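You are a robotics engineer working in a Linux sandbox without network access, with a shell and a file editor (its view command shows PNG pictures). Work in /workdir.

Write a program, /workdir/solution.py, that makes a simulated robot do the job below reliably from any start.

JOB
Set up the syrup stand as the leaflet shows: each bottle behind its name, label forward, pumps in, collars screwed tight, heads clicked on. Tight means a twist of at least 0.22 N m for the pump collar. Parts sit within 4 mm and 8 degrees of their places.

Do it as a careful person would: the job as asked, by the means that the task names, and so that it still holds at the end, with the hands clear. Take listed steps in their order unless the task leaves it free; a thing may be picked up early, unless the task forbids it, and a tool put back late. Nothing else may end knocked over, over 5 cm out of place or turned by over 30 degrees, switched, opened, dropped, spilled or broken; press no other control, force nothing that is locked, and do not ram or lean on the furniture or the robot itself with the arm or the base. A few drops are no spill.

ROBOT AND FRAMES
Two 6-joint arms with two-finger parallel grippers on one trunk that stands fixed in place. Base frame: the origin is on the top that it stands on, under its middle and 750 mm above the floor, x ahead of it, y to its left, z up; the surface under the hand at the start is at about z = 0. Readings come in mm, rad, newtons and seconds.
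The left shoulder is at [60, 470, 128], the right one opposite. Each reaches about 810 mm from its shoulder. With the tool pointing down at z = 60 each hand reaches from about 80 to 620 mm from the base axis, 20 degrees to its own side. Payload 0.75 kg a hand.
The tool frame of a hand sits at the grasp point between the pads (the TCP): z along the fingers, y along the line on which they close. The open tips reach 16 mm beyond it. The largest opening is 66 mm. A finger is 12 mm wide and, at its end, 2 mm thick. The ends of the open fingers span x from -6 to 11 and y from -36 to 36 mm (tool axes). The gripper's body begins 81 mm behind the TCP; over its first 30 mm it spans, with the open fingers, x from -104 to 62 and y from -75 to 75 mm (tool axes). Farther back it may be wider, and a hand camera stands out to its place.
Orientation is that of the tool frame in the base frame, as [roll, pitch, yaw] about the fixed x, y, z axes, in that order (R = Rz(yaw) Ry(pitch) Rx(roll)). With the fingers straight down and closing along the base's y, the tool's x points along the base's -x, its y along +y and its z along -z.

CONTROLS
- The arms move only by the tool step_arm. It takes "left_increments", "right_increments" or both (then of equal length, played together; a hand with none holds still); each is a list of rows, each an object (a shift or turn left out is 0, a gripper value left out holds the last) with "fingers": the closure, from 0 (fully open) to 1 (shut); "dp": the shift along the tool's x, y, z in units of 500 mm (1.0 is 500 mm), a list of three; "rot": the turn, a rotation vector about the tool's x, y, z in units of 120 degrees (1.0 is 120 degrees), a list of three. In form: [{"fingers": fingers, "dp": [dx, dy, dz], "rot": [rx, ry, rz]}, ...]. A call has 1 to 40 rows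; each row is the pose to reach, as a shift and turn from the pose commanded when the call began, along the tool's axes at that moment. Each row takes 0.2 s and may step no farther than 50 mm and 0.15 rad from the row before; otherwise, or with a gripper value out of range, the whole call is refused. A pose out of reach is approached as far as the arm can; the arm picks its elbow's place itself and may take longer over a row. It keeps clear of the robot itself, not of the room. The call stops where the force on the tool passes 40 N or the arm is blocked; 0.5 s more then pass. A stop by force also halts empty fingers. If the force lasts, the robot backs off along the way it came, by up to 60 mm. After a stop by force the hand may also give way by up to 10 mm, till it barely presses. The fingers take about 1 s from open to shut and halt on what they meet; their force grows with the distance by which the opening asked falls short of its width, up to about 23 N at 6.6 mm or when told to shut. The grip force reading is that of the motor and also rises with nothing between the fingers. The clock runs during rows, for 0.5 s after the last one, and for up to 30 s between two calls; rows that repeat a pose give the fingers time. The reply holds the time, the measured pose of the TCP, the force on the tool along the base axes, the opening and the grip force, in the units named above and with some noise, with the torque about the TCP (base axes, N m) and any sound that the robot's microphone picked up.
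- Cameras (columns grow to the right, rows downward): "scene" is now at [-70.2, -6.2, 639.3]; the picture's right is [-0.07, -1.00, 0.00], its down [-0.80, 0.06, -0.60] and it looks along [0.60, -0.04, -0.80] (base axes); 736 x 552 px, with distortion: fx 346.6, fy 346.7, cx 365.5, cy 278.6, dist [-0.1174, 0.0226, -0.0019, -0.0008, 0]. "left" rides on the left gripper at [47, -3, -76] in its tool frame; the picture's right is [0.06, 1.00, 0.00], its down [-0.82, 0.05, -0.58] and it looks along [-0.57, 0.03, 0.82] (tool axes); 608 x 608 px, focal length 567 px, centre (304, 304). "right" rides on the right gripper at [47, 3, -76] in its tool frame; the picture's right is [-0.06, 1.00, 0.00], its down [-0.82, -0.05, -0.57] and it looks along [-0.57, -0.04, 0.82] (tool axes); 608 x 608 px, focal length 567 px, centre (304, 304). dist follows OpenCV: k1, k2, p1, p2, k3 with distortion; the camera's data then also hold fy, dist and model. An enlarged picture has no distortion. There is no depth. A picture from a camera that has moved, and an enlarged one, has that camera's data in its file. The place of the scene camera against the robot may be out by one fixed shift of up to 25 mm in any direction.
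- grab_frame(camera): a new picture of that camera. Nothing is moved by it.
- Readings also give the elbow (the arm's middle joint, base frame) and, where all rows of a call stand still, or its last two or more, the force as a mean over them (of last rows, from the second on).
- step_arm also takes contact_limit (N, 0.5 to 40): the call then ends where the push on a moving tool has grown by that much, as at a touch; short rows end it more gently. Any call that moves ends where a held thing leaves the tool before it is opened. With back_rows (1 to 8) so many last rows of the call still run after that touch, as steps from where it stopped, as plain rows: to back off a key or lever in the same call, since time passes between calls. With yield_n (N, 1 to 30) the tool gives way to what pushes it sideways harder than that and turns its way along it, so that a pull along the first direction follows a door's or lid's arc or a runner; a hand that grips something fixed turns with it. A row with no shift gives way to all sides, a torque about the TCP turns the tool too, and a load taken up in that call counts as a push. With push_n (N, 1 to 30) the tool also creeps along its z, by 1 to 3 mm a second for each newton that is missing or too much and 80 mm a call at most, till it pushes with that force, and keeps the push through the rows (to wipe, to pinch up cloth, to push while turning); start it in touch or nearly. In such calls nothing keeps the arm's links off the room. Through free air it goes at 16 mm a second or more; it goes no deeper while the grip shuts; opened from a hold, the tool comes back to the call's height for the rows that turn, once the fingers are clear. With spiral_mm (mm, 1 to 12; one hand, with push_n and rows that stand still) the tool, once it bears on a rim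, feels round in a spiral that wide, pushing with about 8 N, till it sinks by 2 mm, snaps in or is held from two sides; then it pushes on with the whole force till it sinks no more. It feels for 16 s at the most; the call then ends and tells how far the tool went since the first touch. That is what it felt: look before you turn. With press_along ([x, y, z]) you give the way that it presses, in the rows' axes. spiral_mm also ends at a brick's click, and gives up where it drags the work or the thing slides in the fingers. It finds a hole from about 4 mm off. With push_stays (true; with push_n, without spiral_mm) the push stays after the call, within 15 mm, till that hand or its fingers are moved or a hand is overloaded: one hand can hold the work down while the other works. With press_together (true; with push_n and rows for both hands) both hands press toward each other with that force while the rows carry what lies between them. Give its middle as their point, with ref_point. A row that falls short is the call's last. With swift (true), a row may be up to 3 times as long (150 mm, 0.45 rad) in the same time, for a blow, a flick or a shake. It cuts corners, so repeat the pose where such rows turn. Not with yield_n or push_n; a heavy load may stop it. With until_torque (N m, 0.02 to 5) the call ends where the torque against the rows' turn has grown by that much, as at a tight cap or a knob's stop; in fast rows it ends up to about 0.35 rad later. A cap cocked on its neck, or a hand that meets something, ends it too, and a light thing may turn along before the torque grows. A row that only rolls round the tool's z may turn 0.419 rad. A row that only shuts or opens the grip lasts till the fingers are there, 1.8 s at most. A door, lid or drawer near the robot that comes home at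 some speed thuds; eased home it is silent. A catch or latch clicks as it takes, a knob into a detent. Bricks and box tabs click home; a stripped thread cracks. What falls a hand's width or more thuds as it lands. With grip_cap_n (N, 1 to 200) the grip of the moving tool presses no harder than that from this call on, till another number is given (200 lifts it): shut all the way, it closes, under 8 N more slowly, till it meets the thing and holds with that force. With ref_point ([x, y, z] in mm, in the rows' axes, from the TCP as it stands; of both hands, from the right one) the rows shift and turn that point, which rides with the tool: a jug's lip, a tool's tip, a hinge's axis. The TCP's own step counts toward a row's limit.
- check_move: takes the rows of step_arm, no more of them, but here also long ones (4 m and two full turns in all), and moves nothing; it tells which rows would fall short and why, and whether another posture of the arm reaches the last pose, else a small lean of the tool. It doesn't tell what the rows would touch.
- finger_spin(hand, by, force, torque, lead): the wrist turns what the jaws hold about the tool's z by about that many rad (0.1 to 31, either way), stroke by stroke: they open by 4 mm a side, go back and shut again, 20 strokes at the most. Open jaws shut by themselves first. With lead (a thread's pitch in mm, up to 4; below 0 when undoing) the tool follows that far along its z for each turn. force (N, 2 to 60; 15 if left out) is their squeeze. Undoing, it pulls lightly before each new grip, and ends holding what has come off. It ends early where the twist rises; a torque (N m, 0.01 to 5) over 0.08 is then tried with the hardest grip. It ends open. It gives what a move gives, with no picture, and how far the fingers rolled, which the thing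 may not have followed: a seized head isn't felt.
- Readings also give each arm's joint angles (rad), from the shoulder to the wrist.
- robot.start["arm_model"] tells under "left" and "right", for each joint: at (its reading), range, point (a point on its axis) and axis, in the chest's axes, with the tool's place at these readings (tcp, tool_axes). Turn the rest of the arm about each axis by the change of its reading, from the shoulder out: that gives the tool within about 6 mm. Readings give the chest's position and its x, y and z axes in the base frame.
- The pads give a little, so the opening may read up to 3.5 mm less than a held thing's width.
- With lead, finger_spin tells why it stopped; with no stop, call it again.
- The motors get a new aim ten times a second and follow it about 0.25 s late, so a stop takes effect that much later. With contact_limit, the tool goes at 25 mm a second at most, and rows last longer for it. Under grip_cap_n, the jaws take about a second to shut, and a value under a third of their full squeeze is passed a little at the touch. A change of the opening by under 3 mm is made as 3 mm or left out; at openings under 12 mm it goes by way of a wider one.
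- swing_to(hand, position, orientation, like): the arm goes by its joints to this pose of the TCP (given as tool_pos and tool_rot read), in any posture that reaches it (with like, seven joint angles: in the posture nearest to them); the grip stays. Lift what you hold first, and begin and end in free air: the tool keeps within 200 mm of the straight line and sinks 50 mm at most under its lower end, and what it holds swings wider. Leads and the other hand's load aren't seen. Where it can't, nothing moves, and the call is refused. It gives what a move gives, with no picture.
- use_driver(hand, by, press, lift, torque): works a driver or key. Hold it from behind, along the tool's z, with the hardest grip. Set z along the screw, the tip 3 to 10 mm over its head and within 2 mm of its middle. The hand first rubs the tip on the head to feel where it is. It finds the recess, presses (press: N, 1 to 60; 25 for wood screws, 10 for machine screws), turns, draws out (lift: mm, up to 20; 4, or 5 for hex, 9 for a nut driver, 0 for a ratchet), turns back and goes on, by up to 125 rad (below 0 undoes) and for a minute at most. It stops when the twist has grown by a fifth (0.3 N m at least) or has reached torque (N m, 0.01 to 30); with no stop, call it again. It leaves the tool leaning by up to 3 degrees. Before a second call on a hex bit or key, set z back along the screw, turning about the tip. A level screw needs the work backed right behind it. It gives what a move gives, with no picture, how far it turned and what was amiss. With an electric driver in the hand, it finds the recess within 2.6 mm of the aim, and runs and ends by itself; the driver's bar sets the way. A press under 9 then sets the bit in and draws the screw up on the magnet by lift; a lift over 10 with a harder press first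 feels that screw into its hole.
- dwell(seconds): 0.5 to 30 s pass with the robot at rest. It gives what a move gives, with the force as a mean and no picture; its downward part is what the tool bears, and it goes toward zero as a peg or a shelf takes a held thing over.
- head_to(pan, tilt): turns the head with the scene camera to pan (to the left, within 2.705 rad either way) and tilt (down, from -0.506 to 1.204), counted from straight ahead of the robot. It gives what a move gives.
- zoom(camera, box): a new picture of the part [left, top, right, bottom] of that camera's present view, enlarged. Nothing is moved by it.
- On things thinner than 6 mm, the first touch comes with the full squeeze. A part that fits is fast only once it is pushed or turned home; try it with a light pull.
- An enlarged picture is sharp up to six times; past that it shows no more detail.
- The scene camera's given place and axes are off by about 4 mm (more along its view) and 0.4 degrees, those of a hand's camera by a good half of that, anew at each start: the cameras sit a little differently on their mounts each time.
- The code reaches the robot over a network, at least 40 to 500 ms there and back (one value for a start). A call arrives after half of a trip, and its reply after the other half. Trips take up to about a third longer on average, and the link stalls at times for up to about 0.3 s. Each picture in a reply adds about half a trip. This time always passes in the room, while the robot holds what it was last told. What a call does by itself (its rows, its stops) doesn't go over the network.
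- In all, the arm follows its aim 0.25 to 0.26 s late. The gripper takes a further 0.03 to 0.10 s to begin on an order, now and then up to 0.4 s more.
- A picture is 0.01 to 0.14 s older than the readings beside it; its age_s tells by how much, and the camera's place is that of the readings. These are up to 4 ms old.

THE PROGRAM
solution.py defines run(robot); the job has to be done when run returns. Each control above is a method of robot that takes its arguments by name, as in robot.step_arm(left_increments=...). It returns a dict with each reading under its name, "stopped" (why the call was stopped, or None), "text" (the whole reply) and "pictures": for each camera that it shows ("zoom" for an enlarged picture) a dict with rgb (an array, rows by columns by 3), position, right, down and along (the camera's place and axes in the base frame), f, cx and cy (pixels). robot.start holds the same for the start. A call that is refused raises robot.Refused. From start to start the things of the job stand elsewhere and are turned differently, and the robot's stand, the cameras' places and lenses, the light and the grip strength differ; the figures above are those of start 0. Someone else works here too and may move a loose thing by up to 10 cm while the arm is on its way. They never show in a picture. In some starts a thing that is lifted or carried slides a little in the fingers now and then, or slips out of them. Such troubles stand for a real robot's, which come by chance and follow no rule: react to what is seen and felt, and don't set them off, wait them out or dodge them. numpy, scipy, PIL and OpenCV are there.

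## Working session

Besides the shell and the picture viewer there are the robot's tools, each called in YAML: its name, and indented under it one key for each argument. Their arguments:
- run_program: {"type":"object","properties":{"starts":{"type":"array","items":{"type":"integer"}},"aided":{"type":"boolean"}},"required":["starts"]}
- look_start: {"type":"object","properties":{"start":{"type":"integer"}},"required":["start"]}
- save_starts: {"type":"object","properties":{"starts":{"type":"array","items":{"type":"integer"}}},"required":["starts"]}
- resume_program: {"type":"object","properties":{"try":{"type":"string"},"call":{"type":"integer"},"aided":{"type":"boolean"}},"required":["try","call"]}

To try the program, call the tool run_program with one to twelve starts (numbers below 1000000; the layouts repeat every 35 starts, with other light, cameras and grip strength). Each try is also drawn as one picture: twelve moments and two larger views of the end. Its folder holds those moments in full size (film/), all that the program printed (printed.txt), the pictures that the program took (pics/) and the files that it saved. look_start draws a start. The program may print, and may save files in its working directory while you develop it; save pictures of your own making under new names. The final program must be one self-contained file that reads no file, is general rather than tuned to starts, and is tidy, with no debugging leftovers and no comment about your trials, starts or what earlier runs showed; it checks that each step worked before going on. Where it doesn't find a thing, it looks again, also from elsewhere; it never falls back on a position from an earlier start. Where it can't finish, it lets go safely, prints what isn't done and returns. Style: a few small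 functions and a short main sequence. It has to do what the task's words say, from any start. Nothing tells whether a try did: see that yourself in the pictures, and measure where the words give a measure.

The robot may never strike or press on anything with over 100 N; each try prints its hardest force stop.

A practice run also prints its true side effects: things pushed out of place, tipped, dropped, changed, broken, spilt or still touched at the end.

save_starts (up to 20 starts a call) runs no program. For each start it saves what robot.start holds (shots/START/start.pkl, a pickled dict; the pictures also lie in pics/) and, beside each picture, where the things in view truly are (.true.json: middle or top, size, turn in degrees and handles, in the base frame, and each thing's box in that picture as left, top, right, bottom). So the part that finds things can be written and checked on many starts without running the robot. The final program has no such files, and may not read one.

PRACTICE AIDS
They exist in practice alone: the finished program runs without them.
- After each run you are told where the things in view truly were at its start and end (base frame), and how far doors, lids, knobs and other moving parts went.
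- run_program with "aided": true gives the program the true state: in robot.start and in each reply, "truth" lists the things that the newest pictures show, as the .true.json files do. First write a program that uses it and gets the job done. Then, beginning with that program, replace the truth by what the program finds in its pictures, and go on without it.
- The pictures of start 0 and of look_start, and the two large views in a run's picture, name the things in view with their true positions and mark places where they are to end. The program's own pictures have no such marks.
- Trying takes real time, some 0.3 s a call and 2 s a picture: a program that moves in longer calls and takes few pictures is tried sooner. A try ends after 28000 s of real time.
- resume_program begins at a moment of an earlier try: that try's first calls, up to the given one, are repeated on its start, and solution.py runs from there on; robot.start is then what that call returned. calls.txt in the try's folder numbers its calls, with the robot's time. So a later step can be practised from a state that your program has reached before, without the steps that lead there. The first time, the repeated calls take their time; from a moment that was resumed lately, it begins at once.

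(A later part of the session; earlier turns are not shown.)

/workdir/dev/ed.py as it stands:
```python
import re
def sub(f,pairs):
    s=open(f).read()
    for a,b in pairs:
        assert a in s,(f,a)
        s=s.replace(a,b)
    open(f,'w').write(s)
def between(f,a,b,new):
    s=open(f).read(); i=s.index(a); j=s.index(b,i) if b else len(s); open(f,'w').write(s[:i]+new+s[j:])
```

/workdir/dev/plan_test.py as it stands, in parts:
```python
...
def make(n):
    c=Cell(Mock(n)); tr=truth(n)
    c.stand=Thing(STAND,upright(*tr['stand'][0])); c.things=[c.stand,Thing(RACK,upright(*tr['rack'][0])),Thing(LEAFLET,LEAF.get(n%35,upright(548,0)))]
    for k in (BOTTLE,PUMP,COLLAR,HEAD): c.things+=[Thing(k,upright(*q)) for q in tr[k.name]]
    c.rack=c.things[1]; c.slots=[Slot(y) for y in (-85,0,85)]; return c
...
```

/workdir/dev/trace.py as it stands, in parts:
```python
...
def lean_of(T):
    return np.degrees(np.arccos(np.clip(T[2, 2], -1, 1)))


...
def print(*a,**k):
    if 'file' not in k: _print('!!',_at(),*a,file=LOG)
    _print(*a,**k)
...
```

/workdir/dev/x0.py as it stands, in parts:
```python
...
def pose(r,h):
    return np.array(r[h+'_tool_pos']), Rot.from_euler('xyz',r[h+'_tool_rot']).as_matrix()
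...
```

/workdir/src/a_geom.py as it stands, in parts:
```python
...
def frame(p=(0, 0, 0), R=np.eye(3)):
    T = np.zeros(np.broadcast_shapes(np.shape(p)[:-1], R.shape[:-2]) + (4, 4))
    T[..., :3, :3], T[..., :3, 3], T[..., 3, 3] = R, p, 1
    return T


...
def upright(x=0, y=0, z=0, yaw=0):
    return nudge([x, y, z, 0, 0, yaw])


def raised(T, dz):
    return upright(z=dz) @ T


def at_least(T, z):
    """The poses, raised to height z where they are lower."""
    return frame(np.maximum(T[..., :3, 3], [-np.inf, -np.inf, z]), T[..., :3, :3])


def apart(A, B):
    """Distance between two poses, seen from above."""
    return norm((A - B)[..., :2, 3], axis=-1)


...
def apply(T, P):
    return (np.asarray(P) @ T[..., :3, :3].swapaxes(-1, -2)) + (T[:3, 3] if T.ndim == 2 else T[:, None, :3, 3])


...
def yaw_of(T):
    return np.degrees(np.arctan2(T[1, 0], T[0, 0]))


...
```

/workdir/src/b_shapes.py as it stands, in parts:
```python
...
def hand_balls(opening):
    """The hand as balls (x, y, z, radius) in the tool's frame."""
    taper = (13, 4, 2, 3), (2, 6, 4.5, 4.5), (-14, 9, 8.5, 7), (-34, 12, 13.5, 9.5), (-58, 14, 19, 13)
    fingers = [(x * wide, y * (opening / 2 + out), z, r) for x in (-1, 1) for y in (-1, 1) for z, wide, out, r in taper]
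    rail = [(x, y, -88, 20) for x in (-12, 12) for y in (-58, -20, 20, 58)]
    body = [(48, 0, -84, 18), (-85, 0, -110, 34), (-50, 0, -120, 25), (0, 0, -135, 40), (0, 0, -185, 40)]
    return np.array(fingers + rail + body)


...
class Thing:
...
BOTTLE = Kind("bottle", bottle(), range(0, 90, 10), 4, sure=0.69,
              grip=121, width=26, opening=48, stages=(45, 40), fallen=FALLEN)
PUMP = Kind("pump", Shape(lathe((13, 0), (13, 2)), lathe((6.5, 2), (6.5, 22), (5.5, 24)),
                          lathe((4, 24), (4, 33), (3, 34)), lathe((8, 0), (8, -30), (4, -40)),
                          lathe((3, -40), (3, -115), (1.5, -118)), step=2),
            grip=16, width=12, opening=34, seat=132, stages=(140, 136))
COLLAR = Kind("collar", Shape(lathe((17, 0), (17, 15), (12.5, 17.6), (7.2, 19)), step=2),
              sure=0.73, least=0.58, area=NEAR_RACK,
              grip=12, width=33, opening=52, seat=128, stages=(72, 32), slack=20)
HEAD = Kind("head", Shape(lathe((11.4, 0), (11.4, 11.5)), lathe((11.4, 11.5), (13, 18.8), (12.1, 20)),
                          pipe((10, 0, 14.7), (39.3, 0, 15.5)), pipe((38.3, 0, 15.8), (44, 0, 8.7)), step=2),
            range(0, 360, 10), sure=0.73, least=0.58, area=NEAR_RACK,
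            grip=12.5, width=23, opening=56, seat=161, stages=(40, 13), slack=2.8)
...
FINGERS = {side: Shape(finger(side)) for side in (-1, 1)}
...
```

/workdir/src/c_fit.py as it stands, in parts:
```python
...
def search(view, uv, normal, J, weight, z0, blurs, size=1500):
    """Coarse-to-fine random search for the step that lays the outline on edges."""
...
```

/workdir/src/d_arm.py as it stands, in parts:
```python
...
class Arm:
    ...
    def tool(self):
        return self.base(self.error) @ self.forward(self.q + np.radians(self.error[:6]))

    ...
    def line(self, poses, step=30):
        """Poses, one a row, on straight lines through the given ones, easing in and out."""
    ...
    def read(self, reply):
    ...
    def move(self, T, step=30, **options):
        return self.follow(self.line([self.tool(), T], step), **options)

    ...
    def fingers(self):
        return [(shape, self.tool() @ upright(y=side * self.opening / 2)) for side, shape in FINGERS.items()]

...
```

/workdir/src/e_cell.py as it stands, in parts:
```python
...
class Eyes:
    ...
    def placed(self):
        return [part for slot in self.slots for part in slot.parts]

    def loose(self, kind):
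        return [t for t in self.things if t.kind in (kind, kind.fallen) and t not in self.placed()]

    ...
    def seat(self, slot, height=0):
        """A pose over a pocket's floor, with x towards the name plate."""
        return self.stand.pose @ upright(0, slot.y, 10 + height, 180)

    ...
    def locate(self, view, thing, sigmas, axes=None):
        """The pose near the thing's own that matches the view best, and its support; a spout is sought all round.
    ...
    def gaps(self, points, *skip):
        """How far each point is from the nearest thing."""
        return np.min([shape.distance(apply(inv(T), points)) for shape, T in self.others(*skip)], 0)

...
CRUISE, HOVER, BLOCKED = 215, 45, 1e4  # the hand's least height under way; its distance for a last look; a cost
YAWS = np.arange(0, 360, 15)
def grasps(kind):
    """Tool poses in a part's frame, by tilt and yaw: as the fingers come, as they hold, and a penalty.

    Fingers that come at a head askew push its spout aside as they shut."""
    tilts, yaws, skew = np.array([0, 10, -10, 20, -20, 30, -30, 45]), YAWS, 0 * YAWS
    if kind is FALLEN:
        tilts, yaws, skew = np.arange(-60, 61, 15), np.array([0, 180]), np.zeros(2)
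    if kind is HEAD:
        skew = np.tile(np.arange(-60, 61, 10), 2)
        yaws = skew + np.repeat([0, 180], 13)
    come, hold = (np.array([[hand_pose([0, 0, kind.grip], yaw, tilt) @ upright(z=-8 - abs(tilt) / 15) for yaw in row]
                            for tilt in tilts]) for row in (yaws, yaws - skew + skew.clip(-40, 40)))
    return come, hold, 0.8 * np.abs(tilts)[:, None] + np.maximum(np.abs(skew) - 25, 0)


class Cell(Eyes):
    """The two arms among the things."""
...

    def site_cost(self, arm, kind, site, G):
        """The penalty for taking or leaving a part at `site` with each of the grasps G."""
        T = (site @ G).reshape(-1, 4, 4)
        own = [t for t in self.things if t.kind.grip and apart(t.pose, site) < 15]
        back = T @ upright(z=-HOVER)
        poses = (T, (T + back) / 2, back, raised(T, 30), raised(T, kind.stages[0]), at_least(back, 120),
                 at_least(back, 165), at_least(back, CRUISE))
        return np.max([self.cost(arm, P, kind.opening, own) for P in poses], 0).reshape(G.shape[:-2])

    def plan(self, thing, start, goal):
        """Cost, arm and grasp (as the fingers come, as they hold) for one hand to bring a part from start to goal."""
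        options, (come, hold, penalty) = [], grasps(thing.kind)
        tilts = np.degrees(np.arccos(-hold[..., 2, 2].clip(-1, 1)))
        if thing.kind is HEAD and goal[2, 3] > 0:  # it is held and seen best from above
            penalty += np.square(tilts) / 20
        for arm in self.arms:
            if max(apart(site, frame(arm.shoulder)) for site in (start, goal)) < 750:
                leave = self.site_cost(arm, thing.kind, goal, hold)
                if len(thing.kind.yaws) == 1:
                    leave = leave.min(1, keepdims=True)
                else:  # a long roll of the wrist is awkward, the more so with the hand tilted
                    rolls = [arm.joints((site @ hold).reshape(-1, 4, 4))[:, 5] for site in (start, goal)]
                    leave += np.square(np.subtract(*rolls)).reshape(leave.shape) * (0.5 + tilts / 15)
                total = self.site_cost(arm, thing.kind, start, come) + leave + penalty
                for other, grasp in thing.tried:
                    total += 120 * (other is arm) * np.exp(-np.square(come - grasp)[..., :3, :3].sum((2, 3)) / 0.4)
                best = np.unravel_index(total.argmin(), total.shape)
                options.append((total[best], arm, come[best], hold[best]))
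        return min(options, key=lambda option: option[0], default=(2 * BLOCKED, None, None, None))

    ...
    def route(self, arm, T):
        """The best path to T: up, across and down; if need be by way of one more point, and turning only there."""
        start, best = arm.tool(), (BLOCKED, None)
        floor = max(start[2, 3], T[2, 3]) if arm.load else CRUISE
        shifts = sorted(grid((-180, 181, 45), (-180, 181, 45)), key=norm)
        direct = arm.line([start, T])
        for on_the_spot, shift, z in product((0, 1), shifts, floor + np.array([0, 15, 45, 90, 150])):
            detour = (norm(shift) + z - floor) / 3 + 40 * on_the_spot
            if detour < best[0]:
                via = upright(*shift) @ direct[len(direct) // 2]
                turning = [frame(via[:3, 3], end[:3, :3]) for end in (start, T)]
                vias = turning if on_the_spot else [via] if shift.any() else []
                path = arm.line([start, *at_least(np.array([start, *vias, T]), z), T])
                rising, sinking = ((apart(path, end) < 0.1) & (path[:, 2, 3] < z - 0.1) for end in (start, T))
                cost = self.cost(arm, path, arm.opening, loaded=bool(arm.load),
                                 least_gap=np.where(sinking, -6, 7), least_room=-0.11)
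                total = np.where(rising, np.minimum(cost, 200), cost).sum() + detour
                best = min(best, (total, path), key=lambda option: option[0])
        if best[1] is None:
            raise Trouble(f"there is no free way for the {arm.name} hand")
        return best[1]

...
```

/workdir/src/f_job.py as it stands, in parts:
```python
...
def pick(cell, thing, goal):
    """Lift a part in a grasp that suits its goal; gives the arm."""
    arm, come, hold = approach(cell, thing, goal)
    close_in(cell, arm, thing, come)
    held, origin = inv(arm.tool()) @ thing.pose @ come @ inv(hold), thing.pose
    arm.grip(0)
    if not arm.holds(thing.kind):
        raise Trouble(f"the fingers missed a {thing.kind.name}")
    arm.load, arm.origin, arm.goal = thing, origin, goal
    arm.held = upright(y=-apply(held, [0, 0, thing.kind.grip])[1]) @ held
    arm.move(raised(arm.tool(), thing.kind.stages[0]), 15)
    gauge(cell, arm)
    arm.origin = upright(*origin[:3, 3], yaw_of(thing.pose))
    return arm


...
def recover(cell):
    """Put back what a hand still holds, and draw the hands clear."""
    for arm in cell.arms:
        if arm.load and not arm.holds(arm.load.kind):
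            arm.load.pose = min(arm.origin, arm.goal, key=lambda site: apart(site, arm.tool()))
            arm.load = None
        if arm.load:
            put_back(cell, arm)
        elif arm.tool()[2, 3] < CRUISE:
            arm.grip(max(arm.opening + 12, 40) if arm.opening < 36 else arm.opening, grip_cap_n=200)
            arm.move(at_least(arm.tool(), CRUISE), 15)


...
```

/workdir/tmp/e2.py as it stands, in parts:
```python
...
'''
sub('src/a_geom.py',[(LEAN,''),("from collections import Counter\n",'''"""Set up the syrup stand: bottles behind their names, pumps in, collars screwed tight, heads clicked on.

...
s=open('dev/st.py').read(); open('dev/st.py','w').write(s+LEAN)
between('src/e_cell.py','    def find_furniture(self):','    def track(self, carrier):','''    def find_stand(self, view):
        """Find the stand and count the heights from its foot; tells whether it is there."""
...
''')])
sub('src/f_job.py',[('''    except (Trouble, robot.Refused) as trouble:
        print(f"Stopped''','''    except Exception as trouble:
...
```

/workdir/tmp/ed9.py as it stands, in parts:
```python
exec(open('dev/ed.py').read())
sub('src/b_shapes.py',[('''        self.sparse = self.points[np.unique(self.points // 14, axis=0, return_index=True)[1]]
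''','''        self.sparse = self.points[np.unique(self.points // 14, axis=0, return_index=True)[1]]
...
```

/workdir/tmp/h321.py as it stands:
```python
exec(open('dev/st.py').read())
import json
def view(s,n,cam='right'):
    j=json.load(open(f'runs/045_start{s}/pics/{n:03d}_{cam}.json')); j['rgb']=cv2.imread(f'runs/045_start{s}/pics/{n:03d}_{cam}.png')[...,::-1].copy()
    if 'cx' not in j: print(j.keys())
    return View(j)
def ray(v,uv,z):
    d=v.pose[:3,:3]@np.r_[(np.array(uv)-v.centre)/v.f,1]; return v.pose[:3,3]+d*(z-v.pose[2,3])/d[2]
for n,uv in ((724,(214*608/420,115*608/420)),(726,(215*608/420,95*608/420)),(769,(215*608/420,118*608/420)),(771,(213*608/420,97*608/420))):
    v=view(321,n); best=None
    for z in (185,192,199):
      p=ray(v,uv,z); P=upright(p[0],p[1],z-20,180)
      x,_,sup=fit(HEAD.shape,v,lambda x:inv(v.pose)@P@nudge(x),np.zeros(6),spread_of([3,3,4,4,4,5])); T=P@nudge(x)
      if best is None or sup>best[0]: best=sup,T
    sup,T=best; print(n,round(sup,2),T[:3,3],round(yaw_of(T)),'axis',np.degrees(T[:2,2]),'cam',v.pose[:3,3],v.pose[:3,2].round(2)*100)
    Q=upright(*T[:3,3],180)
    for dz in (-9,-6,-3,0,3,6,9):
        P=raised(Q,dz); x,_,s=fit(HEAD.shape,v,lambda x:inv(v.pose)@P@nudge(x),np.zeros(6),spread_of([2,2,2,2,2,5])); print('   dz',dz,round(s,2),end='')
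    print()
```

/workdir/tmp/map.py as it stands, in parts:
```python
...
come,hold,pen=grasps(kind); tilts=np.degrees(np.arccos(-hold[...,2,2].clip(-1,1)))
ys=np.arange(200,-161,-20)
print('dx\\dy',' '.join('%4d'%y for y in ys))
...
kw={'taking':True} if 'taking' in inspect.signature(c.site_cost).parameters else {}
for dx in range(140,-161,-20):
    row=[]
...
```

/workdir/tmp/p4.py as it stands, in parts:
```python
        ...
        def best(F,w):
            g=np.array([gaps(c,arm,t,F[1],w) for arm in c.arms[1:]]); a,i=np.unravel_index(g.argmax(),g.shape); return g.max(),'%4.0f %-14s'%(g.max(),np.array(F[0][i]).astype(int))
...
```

```bash
cd /workdir && grep -c "not where it should be" runs/04[35]_*/printed.txt | tr '\n' ' '; echo; grep -l "not where it should be" runs/0[34]*/log.txt | wc -l; python3 - <<'E'
import glob,re,numpy as np
for f in sorted(glob.glob('runs/0[34]*/log.txt')):
    L=open(f).read().split('\n')
    for i,l in enumerate(L):
        if 'not where it should be' in l:
            kind=re.search(r'a (.*) is not where',l).group(1)
            p=[x for x in L[max(0,i-30):i] if 'PICK '+kind in x]
            q=[x for x in L[i:i+60] if 'FOUND '+kind in x and '[]' not in x]
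            if p and q:
                a=np.array(re.search(r'\(([-\d.]+) ([-\d.]+) ([-\d.]+) yaw ([-\d]+)',p[-1]).groups(),float); b=np.array(re.search(r'\(([-\d.]+) ([-\d.]+) ([-\d.]+) yaw ([-\d]+)',q[0]).groups(),float)
                print(f.split('/')[1],kind,a[[0,1,3]],b[[0,1,3]],round(np.linalg.norm((a-b)[:2])))
E
```

```text
runs/043_start300/printed.txt:1 runs/043_start301/printed.txt:1 runs/043_start302/printed.txt:0 runs/043_start303/printed.txt:0 runs/043_start304/printed.txt:1 runs/043_start305/printed.txt:0 runs/043_start306/printed.txt:0 runs/043_start307/printed.txt:0 runs/043_start308/printed.txt:0 runs/043_start309/printed.txt:0 runs/043_start310/printed.txt:0 runs/043_start311/printed.txt:0 runs/045_start312/printed.txt:0 runs/045_start313/printed.txt:1 runs/045_start314/printed.txt:0 runs/045_start315/printed.txt:1 runs/045_start316/printed.txt:0 runs/045_start317/printed.txt:1 runs/045_start318/printed.txt:0 runs/045_start319/printed.txt:0 runs/045_start320/printed.txt:0 runs/045_start321/printed.txt:1 runs/045_start322/printed.txt:0 runs/045_start323/printed.txt:1 
15
033_start140 head [ 307.5 -242.6  -65. ] [ 238.7 -247.5  -79. ] 69
033_start142 collar [ 350. -140.   15.] [ 390.7 -197.    -0. ] 70
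033_start150 head [ 191.  -324.7 -108. ] [ 150.4 -266.7  -76. ] 71
033_start163 head [ 135.3 -310.3 -112. ] [  84.9 -235.7 -133. ] 90
035_start176 collar [  96.5 -215.2    0. ] [ 139.2 -277.7    0. ] 76
035_start182 head [  82.5 -261.1 -117. ] [  21.3 -278.  -121. ] 63
035_start184 collar [ 130.1 -241.3   -0. ] [ 109.3 -150.6   -0. ] 93
035_start187 bottle [ 281.3 -293.6    1. ] [ 265.7 -294.     1. ] 16
035_start187 bottle [ 265.7 -294.     1. ] [ 187.2 -219.8   79. ] 108
035_start187 bottle [ 187.2 -219.8   79. ] [ 289.8 -293.3    0. ] 126
035_start187 bottle [ 289.8 -293.3    0. ] [ 224.6 -224.1   50. ] 95
035_start191 collar [ 108.6 -233.2    0. ] [ 107.7 -138.4    0. ] 95
036_start222 head [  79.7 -291.5  -70. ] [ 124.4 -337.   -73. ] 64
041_start224 head [  90.3 -254.4 -113. ] [  82.9 -194.9 -115. ] 60
041_start236 collar [ 234.4 -299.     0. ] [ 195.2 -372.9   -0. ] 84
041_start251 collar [ 257.3 -215.     0. ] [ 207.9 -241.4    0. ] 56
041_start255 collar [ 351.8 -156.    -0. ] [403.5 -72.6  -0. ] 98
041_start255 head [ 326.9 -149.2   34. ] [ 440.1 -253.5  -94. ] 154
041_start257 collar [  87.4 -182.4    0. ] [  86.2 -117.6    0. ] 65
```

```bash
cd /workdir && cat > tmp/ed10.py <<'E'
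exec(open('dev/ed.py').read())
sub('src/b_shapes.py',[('''    body = [(48, 0, -84, 18), (-85, 0, -110, 34), (-50, 0, -120, 25), (0, 0, -135, 40), (0, 0, -185, 40)]
    return np.array(fingers + rail + body)''','''    camera = [(x, y, z, 19) for x, z in ((-78, -119), (-96, -111)) for y in (-10, 10)]
    body = [(48, 0, -84, 18), (-50, 0, -120, 25), (0, 0, -135, 40), (0, 0, -185, 40)]
    return np.array(fingers + rail + camera + body)''')])
E
python3 tmp/ed10.py; ls runs/045_start313/film | head -20; ls runs/045_start313/pics | grep scene | head; grep -n "S o" runs/041_start225/log.txt | grep gauge | head -5; grep -ln "tilt [34]" runs/041*/log.txt | head -3
```

```text
00_0s.png
01_27s.png
02_80s.png
03_110s.png
04_157s.png
05_194s.png
06_242s.png
07_305s.png
08_377s.png
09_448s.png
10_555s.png
11_661s.png
000_scene.json
000_scene.png
005_scene.json
005_scene.png
118:    #121 t342 gauge S o027_bottle (134.8 156.9 39.7 yaw -165 lean 1.5) moved [ 1.8 -1.9  0.1] [-0.4  0.7 -0.8] sup 0.81 ERR [-0.1 -0.5  0.7] yaw -0 TILT 1
119:    #121 t342 gauge S o028_bottle (134.9 156.9 39.7 yaw -165 lean 1.5) moved [ 1.8 -1.9  0.1] [-0.5  0.7 -0.8] sup 0.81 ERR [-0.1 -0.5  0.7] yaw -0 TILT 1
125:    #125 t348 gauge S o032_bottle (248.7 -115.3 49.3 yaw 180 lean 0.8) moved [-0.1  0.1 -0.2] [-0.1  0.8  0.2] sup 0.80 ERR [-1.5  0.3 -0.7] yaw -0 TILT 1
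126:    #125 t348 gauge S o033_bottle (248.7 -115.3 49.3 yaw 180 lean 0.8) moved [-0.1  0.2 -0.2] [-0.1  0.8  0.2] sup 0.80 ERR [-1.5  0.3 -0.7] yaw -0 TILT 1
130:    #129 t355 gauge S o037_bottle (248.1 -112.7 46.7 yaw 180 lean 0.5) moved [-0.5  0.3 -0.1] [-0.1  0.5  0.1] sup 0.79 ERR [-0.7  1.  -1.3] yaw 1 TILT 1
runs/041_start224/log.txt
runs/041_start225/log.txt
runs/041_start235/log.txt
```

```bash
cd /workdir && cat > tmp/ed11.py <<'E'
exec(open('dev/ed.py').read())
sub('src/a_geom.py',[('''def at_least(T, z):''','''def lifted(T, dz=0):
    """Tool poses, raised by dz; those that slant in low, as under the rack, are drawn back along the fingers."""
    z, steep = T[..., 2:3, 3], -T[..., 2:3, 2]
    back = T[..., :3, 2] * (z - 90) / np.maximum(steep, 0.3)
    return frame(np.where((steep < 0.75) & (z < 90), back, [0, 0, dz])) @ T


def at_least(T, z):''')])
sub('src/e_cell.py',[('-30, 45]), YAWS','-30, 45, 55]), YAWS'),
('''    def site_cost(self, arm, kind, site, G):
        """The penalty for taking or leaving a part at `site` with each of the grasps G."""''','''    def site_cost(self, arm, kind, site, G, taking=False):
        """The penalty for leaving or taking a part at `site` with each of the grasps G."""'''),
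('''        back = T @ upright(z=-HOVER)
        poses = (T, (T + back) / 2, back, raised(T, 30), raised(T, kind.stages[0]), at_least(back, 120),
                 at_least(back, 165), at_least(back, CRUISE))
''','''        back, up = T @ upright(z=-HOVER), lifted if taking else raised
        poses = (T, (T + back) / 2, back, up(T, 30), up(T, kind.stages[0]),
                 *[at_least(lifted(back), z) for z in (120, 165, CRUISE)])
'''),
('self.site_cost(arm, thing.kind, start, come) + leave','self.site_cost(arm, thing.kind, start, come, taking=True) + leave'),
('''        direct = arm.line([start, T])
''','''        ends = lifted(np.array([start, T]))
        direct = arm.line(ends)
'''),
('''                turning = [frame(via[:3, 3], end[:3, :3]) for end in (start, T)]
''','''                turning = [frame(via[:3, 3], end[:3, :3]) for end in ends]
'''),
('''                path = arm.line([start, *at_least(np.array([start, *vias, T]), z), T])
                rising, sinking = ((apart(path, end) < 0.1) & (path[:, 2, 3] < z - 0.1) for end in (start, T))
                cost = self.cost(arm, path, arm.opening, loaded=bool(arm.load),
                                 least_gap=np.where(sinking, -6, 7), least_room=-0.11)
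                total = np.where(rising, np.minimum(cost, 200), cost).sum() + detour
''','''                path = arm.line([start, ends[0], *at_least(np.array([ends[0], *vias, ends[1]]), z), ends[1], T])
                low = path[:, 2, 3] < z - 0.1
                cost = self.cost(arm, path, arm.opening, loaded=bool(arm.load),
                                 least_gap=np.where(low, -6, 7), least_room=-0.11)
                total = np.where(low.cumprod(), np.minimum(cost, 200), cost).sum() + detour
'''),
])
sub('src/f_job.py',[('''    arm.move(raised(arm.tool(), thing.kind.stages[0]), 15)
    gauge''','''    arm.move(lifted(arm.tool(), thing.kind.stages[0]), 15)
    gauge'''),
('''            arm.move(at_least(arm.tool(), CRUISE), 15)''','''            arm.move(lifted(arm.tool()), 15)
            arm.move(at_least(arm.tool(), CRUISE), 15)''')])
E
python3 tmp/ed11.py; sed -i 's/range(140,-161,-20)/range(80,-81,-10)/; s/np.arange(200,-161,-20)/np.r_[140:-121:-15]/' tmp/map.py;  python3 tmp/map.py 2 C 0 & python3 tmp/map.py 3 H 90 > tmp/m2.txt; wait; cat tmp/m2.txt
```

```text
dx\dy  140  125  110   95   80   65   50   35   20    5  -10  -25  -40  -55  -70  -85 -100 -115
   80    .    .    .    .    .    .    .  50   49/  25   21   12   12   12   12    9    8    1 
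   70    .    .    .    .    .    .    .  54/  48   32   22   22   22   23   23   16   11    8 
   60    .    .    .    .    .    . 211/  84/  72   57   37   31   34   31   26   24   19   12 
   50    .    .    .    .    .    . 172  172  172   49   50   51   52   54   56   34   26   20 
   40  45   72  102  172  #### #### #### 128/ 128/ 146  123  125  128  132   99   43   40/  24 
   30  22   31   45     .    .    . #### 134  139  120/ 125/ 158/ 167  ####    .    .  40/  24 
   20  18   27   45     .    .    . #### 205/ 229/  85/  97/ 109/ 214/ 168/    .    .    .  24 
   10  26   27   45     .    .    . #### 205/  98/  75/  84/  85/ 143/ 155/    .    .    .  24 
    0  29   28   69     .    .    . #### 151/  90/  51/  68/  69/ 105/ 105/    .    .    .  24 
  -10  29   41   64     .    .    . #### 117/  67/  41/  41/  46/ 113/ 155/    .    .    .  24 
  -20  35   50  126     .    .    . 181/  99/  44/  38/  38/  45/  79/  78/    .    .    .  24 
  -30  55   54  172     .    .    .  68/  71/  41/  36/  36/  37/  41/  41/    .    .  36/  24 
  -40  55  #### #### 172  172  121   64/  48/  35   36/  36/  36/  36/  36/  36/  43/  36/  24 
  -50 167  #### #### #### 165/ 103/  61/  44/  32   26   26   26   26   28   31   40   26   20 
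  -60    .    .    . #### 172   99/  54   36   27   24   24   24   24   24   24   24   19   12 
  -70    .    .    .    . 164/  67/  48   29   18   16   16   16   16   16   16   16   11    8 
  -80    .    .    .    .  83/  52/  42   24   12   12   12   12   12   12   12    9    8    1 
dx\dy  140  125  110   95   80   65   50   35   20    5  -10  -25  -40  -55  -70  -85 -100 -115
   80  34   55   40   55   55/  53/  51/  50/  49/  47   45   43   43   38/  30   23   11    1 
   70  62   43   41   49   59   58   58   58   58   58   58   58   52/  43   43   33   16    8 
   60  47   74/  74/  74/  74/  70/  69   64   60   60   60   60   60   61   61   41   17   12 
   50  36   69  111  144  102/  96/  89   87   85   84   84   84   91   95   95   49   30   20 
   40  27   53   90  183   91/  95/  99/ 136/ 152  152  152  195  223  #### 115   62   37/  24 
   30  45   51  113  #### 115/ 115/ 152/ 196/ #### #### #### #### #### #### 134   72/  37/  24 
   20  37   44   70     . 212/    .    .    . #### #### #### #### 208/ 146/    .    .    .    .
   10  34   39   65     .    .    .    .    . #### #### #### #### 127/ 104/    .    .    .    .
    0  34   57  113     .    .    .    .    . #### #### #### 242/  86/  86/    .    .    .    .
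  -10  44  134  113     .    .    .    .    . #### #### #### 222/ 127/ 104/    .    .    .    .
  -20  40  163  117     .    .    .    .    . #### #### #### 140/ 115/ 106/    .    .    .    .
  -30 130  #### 177     .    .    . #### #### #### #### ####  94/  76/  76/    .    .  36/  24 
  -40 147  #### #### #### #### 161/ 116/ 205  152  152  152   81/  71/  71/  71/  61/  36/  24 
  -50 #### #### #### 169  201/ 117/ 109/ 116/ 144   81   81   72/  71/  61/  61/  61/  30   20 
  -60 #### #### #### #### 209/ 112/  81   83   72   72   59   59   59   59   55/  51   17   12 
  -70    .    .    .    . 113/  87/  74   66   64   51   49   49   44/  44/  46/  35   16    8 
  -80    .    .    .    .    .    .  59   59   47   41   40   39   39   38/  36/  26   11    1 
```

```bash
cd /workdir && cat > tmp/mc.py <<'E'
import sys
args=sys.argv[1:]; sys.argv=sys.argv[:1]
exec(open('dev/plan_test.py').read())
def full(n,kind):
    c=make(n); c.things=[t for t in c.things if t.kind not in (BOTTLE,PUMP) and (kind is COLLAR or t.kind is not COLLAR)]
    for s in c.slots:
        for k in (BOTTLE,PUMP)+((COLLAR,) if kind is HEAD else ()):
            s.parts.append(Thing(k,c.seat(s,k.seat))); c.things.append(s.parts[-1])
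    return c
def cases(kind,per):
  rng=np.random.default_rng(1)
  for n in range(35):
    c=full(n,kind)
    for t in c.loose(kind):
        P0=t.pose; k=0
        while k<per:
            a,d=rng.uniform(0,6.283),rng.uniform(55,100)
            t.pose=upright(P0[0,3]+d*np.cos(a),P0[1,3]+d*np.sin(a),0,yaw_of(P0)+rng.uniform(-30,30))
            if c.gaps(apply(t.pose,kind.shape.sparse),t).min()<6: continue
            k+=1; yield n,c,t
        t.pose=P0
if __name__=='__main__':
  kind={'C':COLLAR,'H':HEAD}[args[0]]; come,hold,pen=grasps(kind); out=[]
  for n,c,t in cases(kind,int(args[1])):
    known=c.things; c.things=[x for x in known if x.kind is not kind or x is t or x in c.placed()]
    cost=min((c.site_cost(a,kind,t.pose,come,taking=True)+pen).min() for a in c.arms if apart(t.pose,frame(a.shoulder))<600); c.things=known
    out.append(cost)
    if cost>BLOCKED: print(n,t.pose[:2,3].round(),'rack',(t.pose-c.rack.pose)[:2,3].round(),'yaw',round(yaw_of(t.pose)))
  out=np.array(out); print(len(out),'blocked',(out>BLOCKED).mean(),'>120',(out>120).mean())
E
(time python3 tmp/mc.py C 8) > tmp/m1.txt 2>&1 & python3 tmp/mc.py H 8 > tmp/m2.txt; wait; cat tmp/m1.txt tmp/m2.txt
```

```text
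0 [ 333. -187.] rack [-50. 123.] yaw -133
1 [ 334. -203.] rack [-49. 107.] yaw -34
2 [ 406. -287.] rack [23. 23.] yaw 108
2 [ 348. -197.] rack [-35. 113.] yaw 103
4 [ 330. -201.] rack [-53. 109.] yaw 162
4 [ 391. -263.] rack [ 8. 47.] yaw -152
5 [ 339. -192.] rack [-44. 118.] yaw -144
15 [ 368. -211.] rack [-15.  49.] yaw 148
17 [ 328. -201.] rack [-55. 109.] yaw -146
20 [ 387. -263.] rack [ 4. 47.] yaw -162
22 [ 359. -331.] rack [-24. -21.] yaw -150
22 [ 339. -196.] rack [-44. 114.] yaw 166
23 [ 329. -219.] rack [-54.  91.] yaw 29
23 [ 332. -181.] rack [-51. 129.] yaw 73
24 [ 339. -202.] rack [-44. 108.] yaw -155
27 [ 420. -276.] rack [37. 34.] yaw -157
27 [ 333. -197.] rack [-50. 113.] yaw -165
28 [ 379. -212.] rack [-4. 48.] yaw -179
29 [ 390. -264.] rack [ 7. 46.] yaw 131
30 [ 427. -157.] rack [ 44. 103.] yaw -121
840 blocked 0.023809523809523808 >120 0.07142857142857142

real	2m17.804s
user	2m37.713s
sys	0m0.242s
0 [ 388. -268.] rack [ 5. 42.] yaw -61
0 [ 324. -193.] rack [-59. 117.] yaw -42
1 [ 349. -300.] rack [-34.  10.] yaw -99
1 [ 391. -302.] rack [8. 8.] yaw -101
2 [ 379. -290.] rack [-4. 20.] yaw -75
4 [ 379. -311.] rack [-4. -1.] yaw -89
4 [ 380. -318.] rack [-3. -8.] yaw -101
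6 [ 406. -269.] rack [23. -9.] yaw -92
6 [ 376. -283.] rack [ -7. -23.] yaw -99
7 [ 331. -198.] rack [-52. 112.] yaw -97
7 [ 387. -266.] rack [ 4. 44.] yaw -123
9 [ 335. -197.] rack [-48. 113.] yaw -80
14 [ 397. -330.] rack [ 14. -20.] yaw -90
15 [ 427. -221.] rack [44. 39.] yaw -67
15 [ 420. -222.] rack [37. 38.] yaw -87
18 [ 394. -251.] rack [11.  9.] yaw -89
21 [ 309. -180.] rack [-74.  80.] yaw -31
22 [ 376. -307.] rack [-7.  3.] yaw -101
22 [ 413. -304.] rack [30.  6.] yaw -90
22 [ 421. -372.] rack [ 38. -62.] yaw -89
23 [ 415. -338.] rack [ 32. -28.] yaw -88
26 [ 375. -316.] rack [-8. -6.] yaw -102
28 [ 330. -103.] rack [-53. 157.] yaw -107
30 [ 381. -209.] rack [-2. 51.] yaw -94
30 [ 326. -116.] rack [-57. 144.] yaw -63
30 [ 389. -214.] rack [ 6. 46.] yaw -62
31 [ 381. -307.] rack [-2.  3.] yaw 77
32 [ 326. -190.] rack [-57. 120.] yaw -83
32 [ 329. -182.] rack [-54. 128.] yaw -81
840 blocked 0.034523809523809526 >120 0.06666666666666667
```

```bash
cd /workdir && cat runs/045_start321/printed.txt | head; cat tmp/h321b.py | head -30; grep -n "grab_frame" runs/045_start321/calls.txt | awk -F: '{print $2}' | awk '$1>640 && $1<900' | cut -c1-40 | tr '\n' ';' | cut -c1-1500; ls runs/045_start321/pics | wc -l
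```

```text
Trying again: a head is not where it should be.
Trying again: no head is to be found.
Trying again: no head is to be found.
Trying again: no head is to be found.
Trying again: no head is to be found.
Trying again: no head is to be found.
Stopped: no head is to be found. Not done: [['head on', 'head clicked'], [], []]
exec(open('tmp/h321.py').read().split('for n,uv')[0])
ims=[]
for n,uv in ((724,(214,115)),(769,(215,118)),(662,None)):
    v=view(321,n)
    if uv is None:
        a=cv2.resize(v.rgb,None,fx=1,fy=1)[:600,:600]; ims.append((255*(a/255.)**.6).astype(np.uint8)); continue
    uv=np.array(uv)*608/420; best=None
    for z in (185,192,199):
      p=ray(v,uv,z); P=upright(p[0],p[1],z-20,180)
      x,_,sup=fit(HEAD.shape,v,lambda x:inv(v.pose)@P@nudge(x),np.zeros(6),spread_of([3,3,4,4,4,5])); T=P@nudge(x)
      if best is None or sup>best[0]: best=sup,T
    M=inv(v.pose)@best[1]; i=v.outline(HEAD.shape,M); px,nm=v.trace(HEAD.shape,M,i)
    x0,y0=220,0; a=cv2.resize((255*(v.rgb[y0:y0+300,x0:x0+300]/255.)**.6).astype(np.uint8),None,fx=2,fy=2,interpolation=cv2.INTER_CUBIC)
    for q in px: cv2.circle(a,tuple(int(t) for t in ((q-(x0,y0))*2+1)),1,(255,255,0),-1)
    ims.append(a); print(v.rgb.mean(),v.rgb[int(uv[1]),int(uv[0])])
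cv2.imwrite('tmp/m.png',np.hstack(ims)[...,::-1])
644 1009.9 s grab_frame;648 1015.0 s grab_frame;651 1019.5 s grab_frame;658 1026.3 s grab_frame;662 1031.4 s grab_frame;665 1035.9 s grab_frame;673 1043.9 s grab_frame;677 1049.4 s grab_frame;679 1051.6 s grab_frame;683 1065.6 s grab_frame;698 1084.0 s grab_frame;702 1095.3 s grab_frame;718 1114.8 s grab_frame;721 1118.7 s grab_frame;723 1121.2 s grab_frame;729 1144.2 s grab_frame;731 1149.4 s grab_frame;733 1155.3 s grab_frame;736 1166.2 s grab_frame;739 1176.2 s grab_frame;741 1180.8 s grab_frame;743 1187.2 s grab_frame;745 1194.7 s grab_frame;748 1208.7 s grab_frame;750 1216.1 s grab_frame;752 1224.5 s grab_frame;754 1234.0 s grab_frame;756 1241.4 s grab_frame;759 1252.4 s grab_frame;761 1258.5 s grab_frame;763 1264.2 s grab_frame;766 1277.9 s grab_frame;769 1289.0 s grab_frame;772 1299.8 s grab_frame;778 1327.8 s grab_frame;780 1332.8 s grab_frame;782 1338.6 s grab_frame;785 1349.7 s grab_frame;788 1359.7 s grab_frame;790 1364.2 s grab_frame;792 1370.8 s grab_frame;794 1378.1 s grab_frame;797 1392.4 s grab_frame;799 1400.9 s grab_frame;801 1408.6 s grab_frame;803 1415.6 s grab_frame;805 1422.2 s grab_frame;808 1433.3 s grab_frame;810 1438.6 s grab_frame;812 1445.6 s grab_frame;815 1457.6 s grab_frame;818 1468.3 s grab_frame;824 1489.5 s grab_frame;826 1494.4 s grab_frame;828 1499.9 s grab_frame;831 1510.8 s grab_frame;834 1520.0 s grab_frame;836 1524.3 s grab_frame;838 1530.8 s grab_frame;840 1537.7 s grab_frame;843 1550.7 s grab_frame;845 1557.3 s grab_frame;848 1568.9 s
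632
```

```bash
cd /workdir && ls runs/045_start321/pics | grep png | awk -F_ '$1>640 && $1<735' | tr '\n' ' '; python3 - <<'E'
import cv2,numpy as np,glob
ims=[]
for n in (649,652,659,663,666,674,678,680,684,699,703,719,722,724,730):
    f=glob.glob(f'runs/045_start321/pics/{n:03d}_*t.png')
    if f:
        a=cv2.imread(f[0]); a=(255*(cv2.resize(a,(304,304),interpolation=cv2.INTER_AREA)/255.)**.6).astype(np.uint8); cv2.putText(a,str(n),(5,20),0,.7,(0,255,255),2); ims.append(a)
while len(ims)%5: ims.append(ims[0]*0)
cv2.imwrite('tmp/m.png',np.vstack([np.hstack(ims[i:i+5]) for i in range(0,len(ims),5)]))
E
```

```text
643_right.png 645_zoom.png 646_right.png 649_right.png 658_right.png 662_right.png 667_right.png 672_right.png 676_right.png 678_zoom.png 679_right.png 682_right.png 690_right.png 694_zoom.png 695_right.png 698_right.png 705_right.png 708_zoom.png 709_right.png 712_right.png 720_right.png 724_right.png 726_right.png 730_left.png 
```

View /workdir/tmp/m.png

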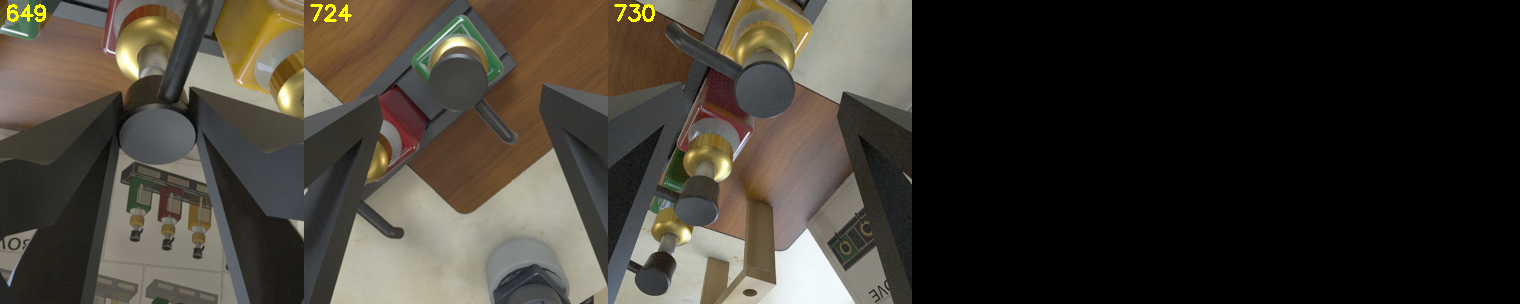

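```bash
cd /workdir && python3 - <<'E'
import cv2,numpy as np,glob
ims=[]
for n in (662,667,672,676,679,682,690,698,705,712,720,724):
    f=glob.glob(f'runs/045_start321/pics/{n:03d}_*t.png')
    if f:
        a=cv2.imread(f[0]); a=(255*(cv2.resize(a[:450,80:530],(320,320),interpolation=cv2.INTER_AREA)/255.)**.6).astype(np.uint8); cv2.putText(a,str(n),(5,20),0,.7,(0,255,255),2); ims.append(a)
cv2.imwrite('tmp/m.png',np.vstack([np.hstack(ims[i:i+4]) for i in range(0,len(ims),4)]))
E
```

```text
(no output)
```

View /workdir/tmp/m.png

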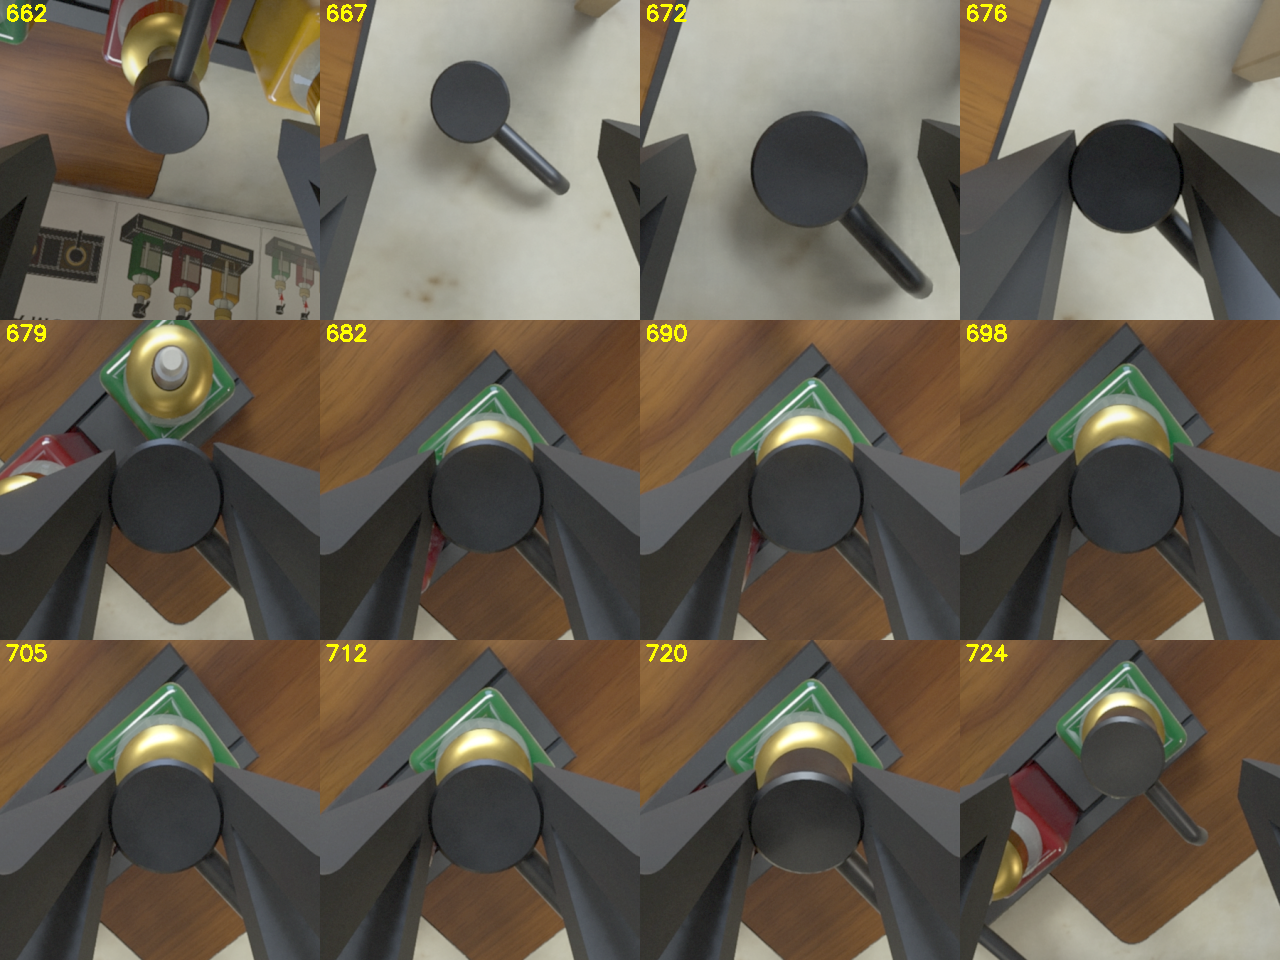

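```bash
cd /workdir && cat > tmp/h321c.py <<'E'
exec(open('tmp/h321.py').read().split('for n,uv')[0])
c=Cell.__new__(Cell); c.arms=[]; c.things=[]
mount=frame([47,3,-76],Rotation.from_matrix(np.array([[-0.06,1,0],[-0.82,-0.05,-0.57],[-0.57,-0.04,0.82]]).T).as_matrix())
def V(n,op):
    v=view(321,n); v.tool=v.pose@inv(mount); v.fingers=[(s,v.tool@upright(y=side*op/2)) for side,s in FINGERS.items()]; return v
v=V(712,23.5); t=Thing(HEAD,None); best=None
for z in np.arange(185,215,5):
    p=ray(v,(80+167*450/320,177*450/320),z); t.pose=upright(p[0],p[1],z-20,180); r=c.locate(v,t,(3,3,3,3,3,6))
    if best is None or r[1]>best[1]: best=r
held=inv(v.tool)@best[0]; print(best[1],best[0][:3,3],lean_of(best[0]))
for n in (676,679,682,690,698,705,712,720):
    v=V(n,23.5); t.pose=v.tool@held
    print(n,[('%.2f lean %.0f dz %.1f'%(r[1],lean_of(r[0]),(r[0]-t.pose)[2,3])) for s in ((1.5,1,1.5,1,1,2),(4,1.5,5,4,7,5),(4,1.5,5,4,12,5)) for r in [c.locate(v,t,s,v.tool)]])
P=upright(*t.pose[:3,3],180)
for n in (724,726):
    v=V(n,56); t.pose=P
    print(n,[('%.2f lean %.0f dz %.1f'%(r[1],lean_of(r[0]),(r[0]-t.pose)[2,3])) for s in ((1.5,1.5,1,1.5,1.5,4),(3,3,3,7,7,5),(3,3,3,12,12,8)) for r in [c.locate(v,t,s)]])
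E
python3 tmp/h321c.py
```

```text
0.8579151448639492 [ 263.9 -115.8  187.8] 2.5806674827778764
676 ['0.90 lean 1 dz -0.3', '0.90 lean 2 dz -0.0', '0.90 lean 2 dz 0.1']
679 ['0.83 lean 1 dz 0.2', '0.76 lean 2 dz 0.3', '0.80 lean 5 dz 1.3']
682 ['0.87 lean 2 dz 0.2', '0.89 lean 3 dz 0.4', '0.93 lean 3 dz 0.5']
690 ['0.92 lean 1 dz 0.3', '0.86 lean 4 dz 0.9', '0.91 lean 4 dz 0.9']
698 ['0.87 lean 3 dz 0.3', '0.87 lean 3 dz 0.4', '0.89 lean 1 dz 1.1']
705 ['0.85 lean 2 dz 0.1', '0.87 lean 1 dz 0.3', '0.87 lean 1 dz 0.4']
712 ['0.90 lean 2 dz 0.1', '0.86 lean 1 dz 0.2', '0.86 lean 1 dz 0.7']
720 ['0.67 lean 3 dz -1.9', '0.61 lean 8 dz -2.1', '0.68 lean 17 dz 1.5']
724 ['0.48 lean 0 dz 0.1', '0.77 lean 17 dz 1.5', '0.77 lean 17 dz 2.0']
726 ['0.66 lean 0 dz 0.6', '0.77 lean 11 dz 1.3', '0.83 lean 16 dz 1.8']
```

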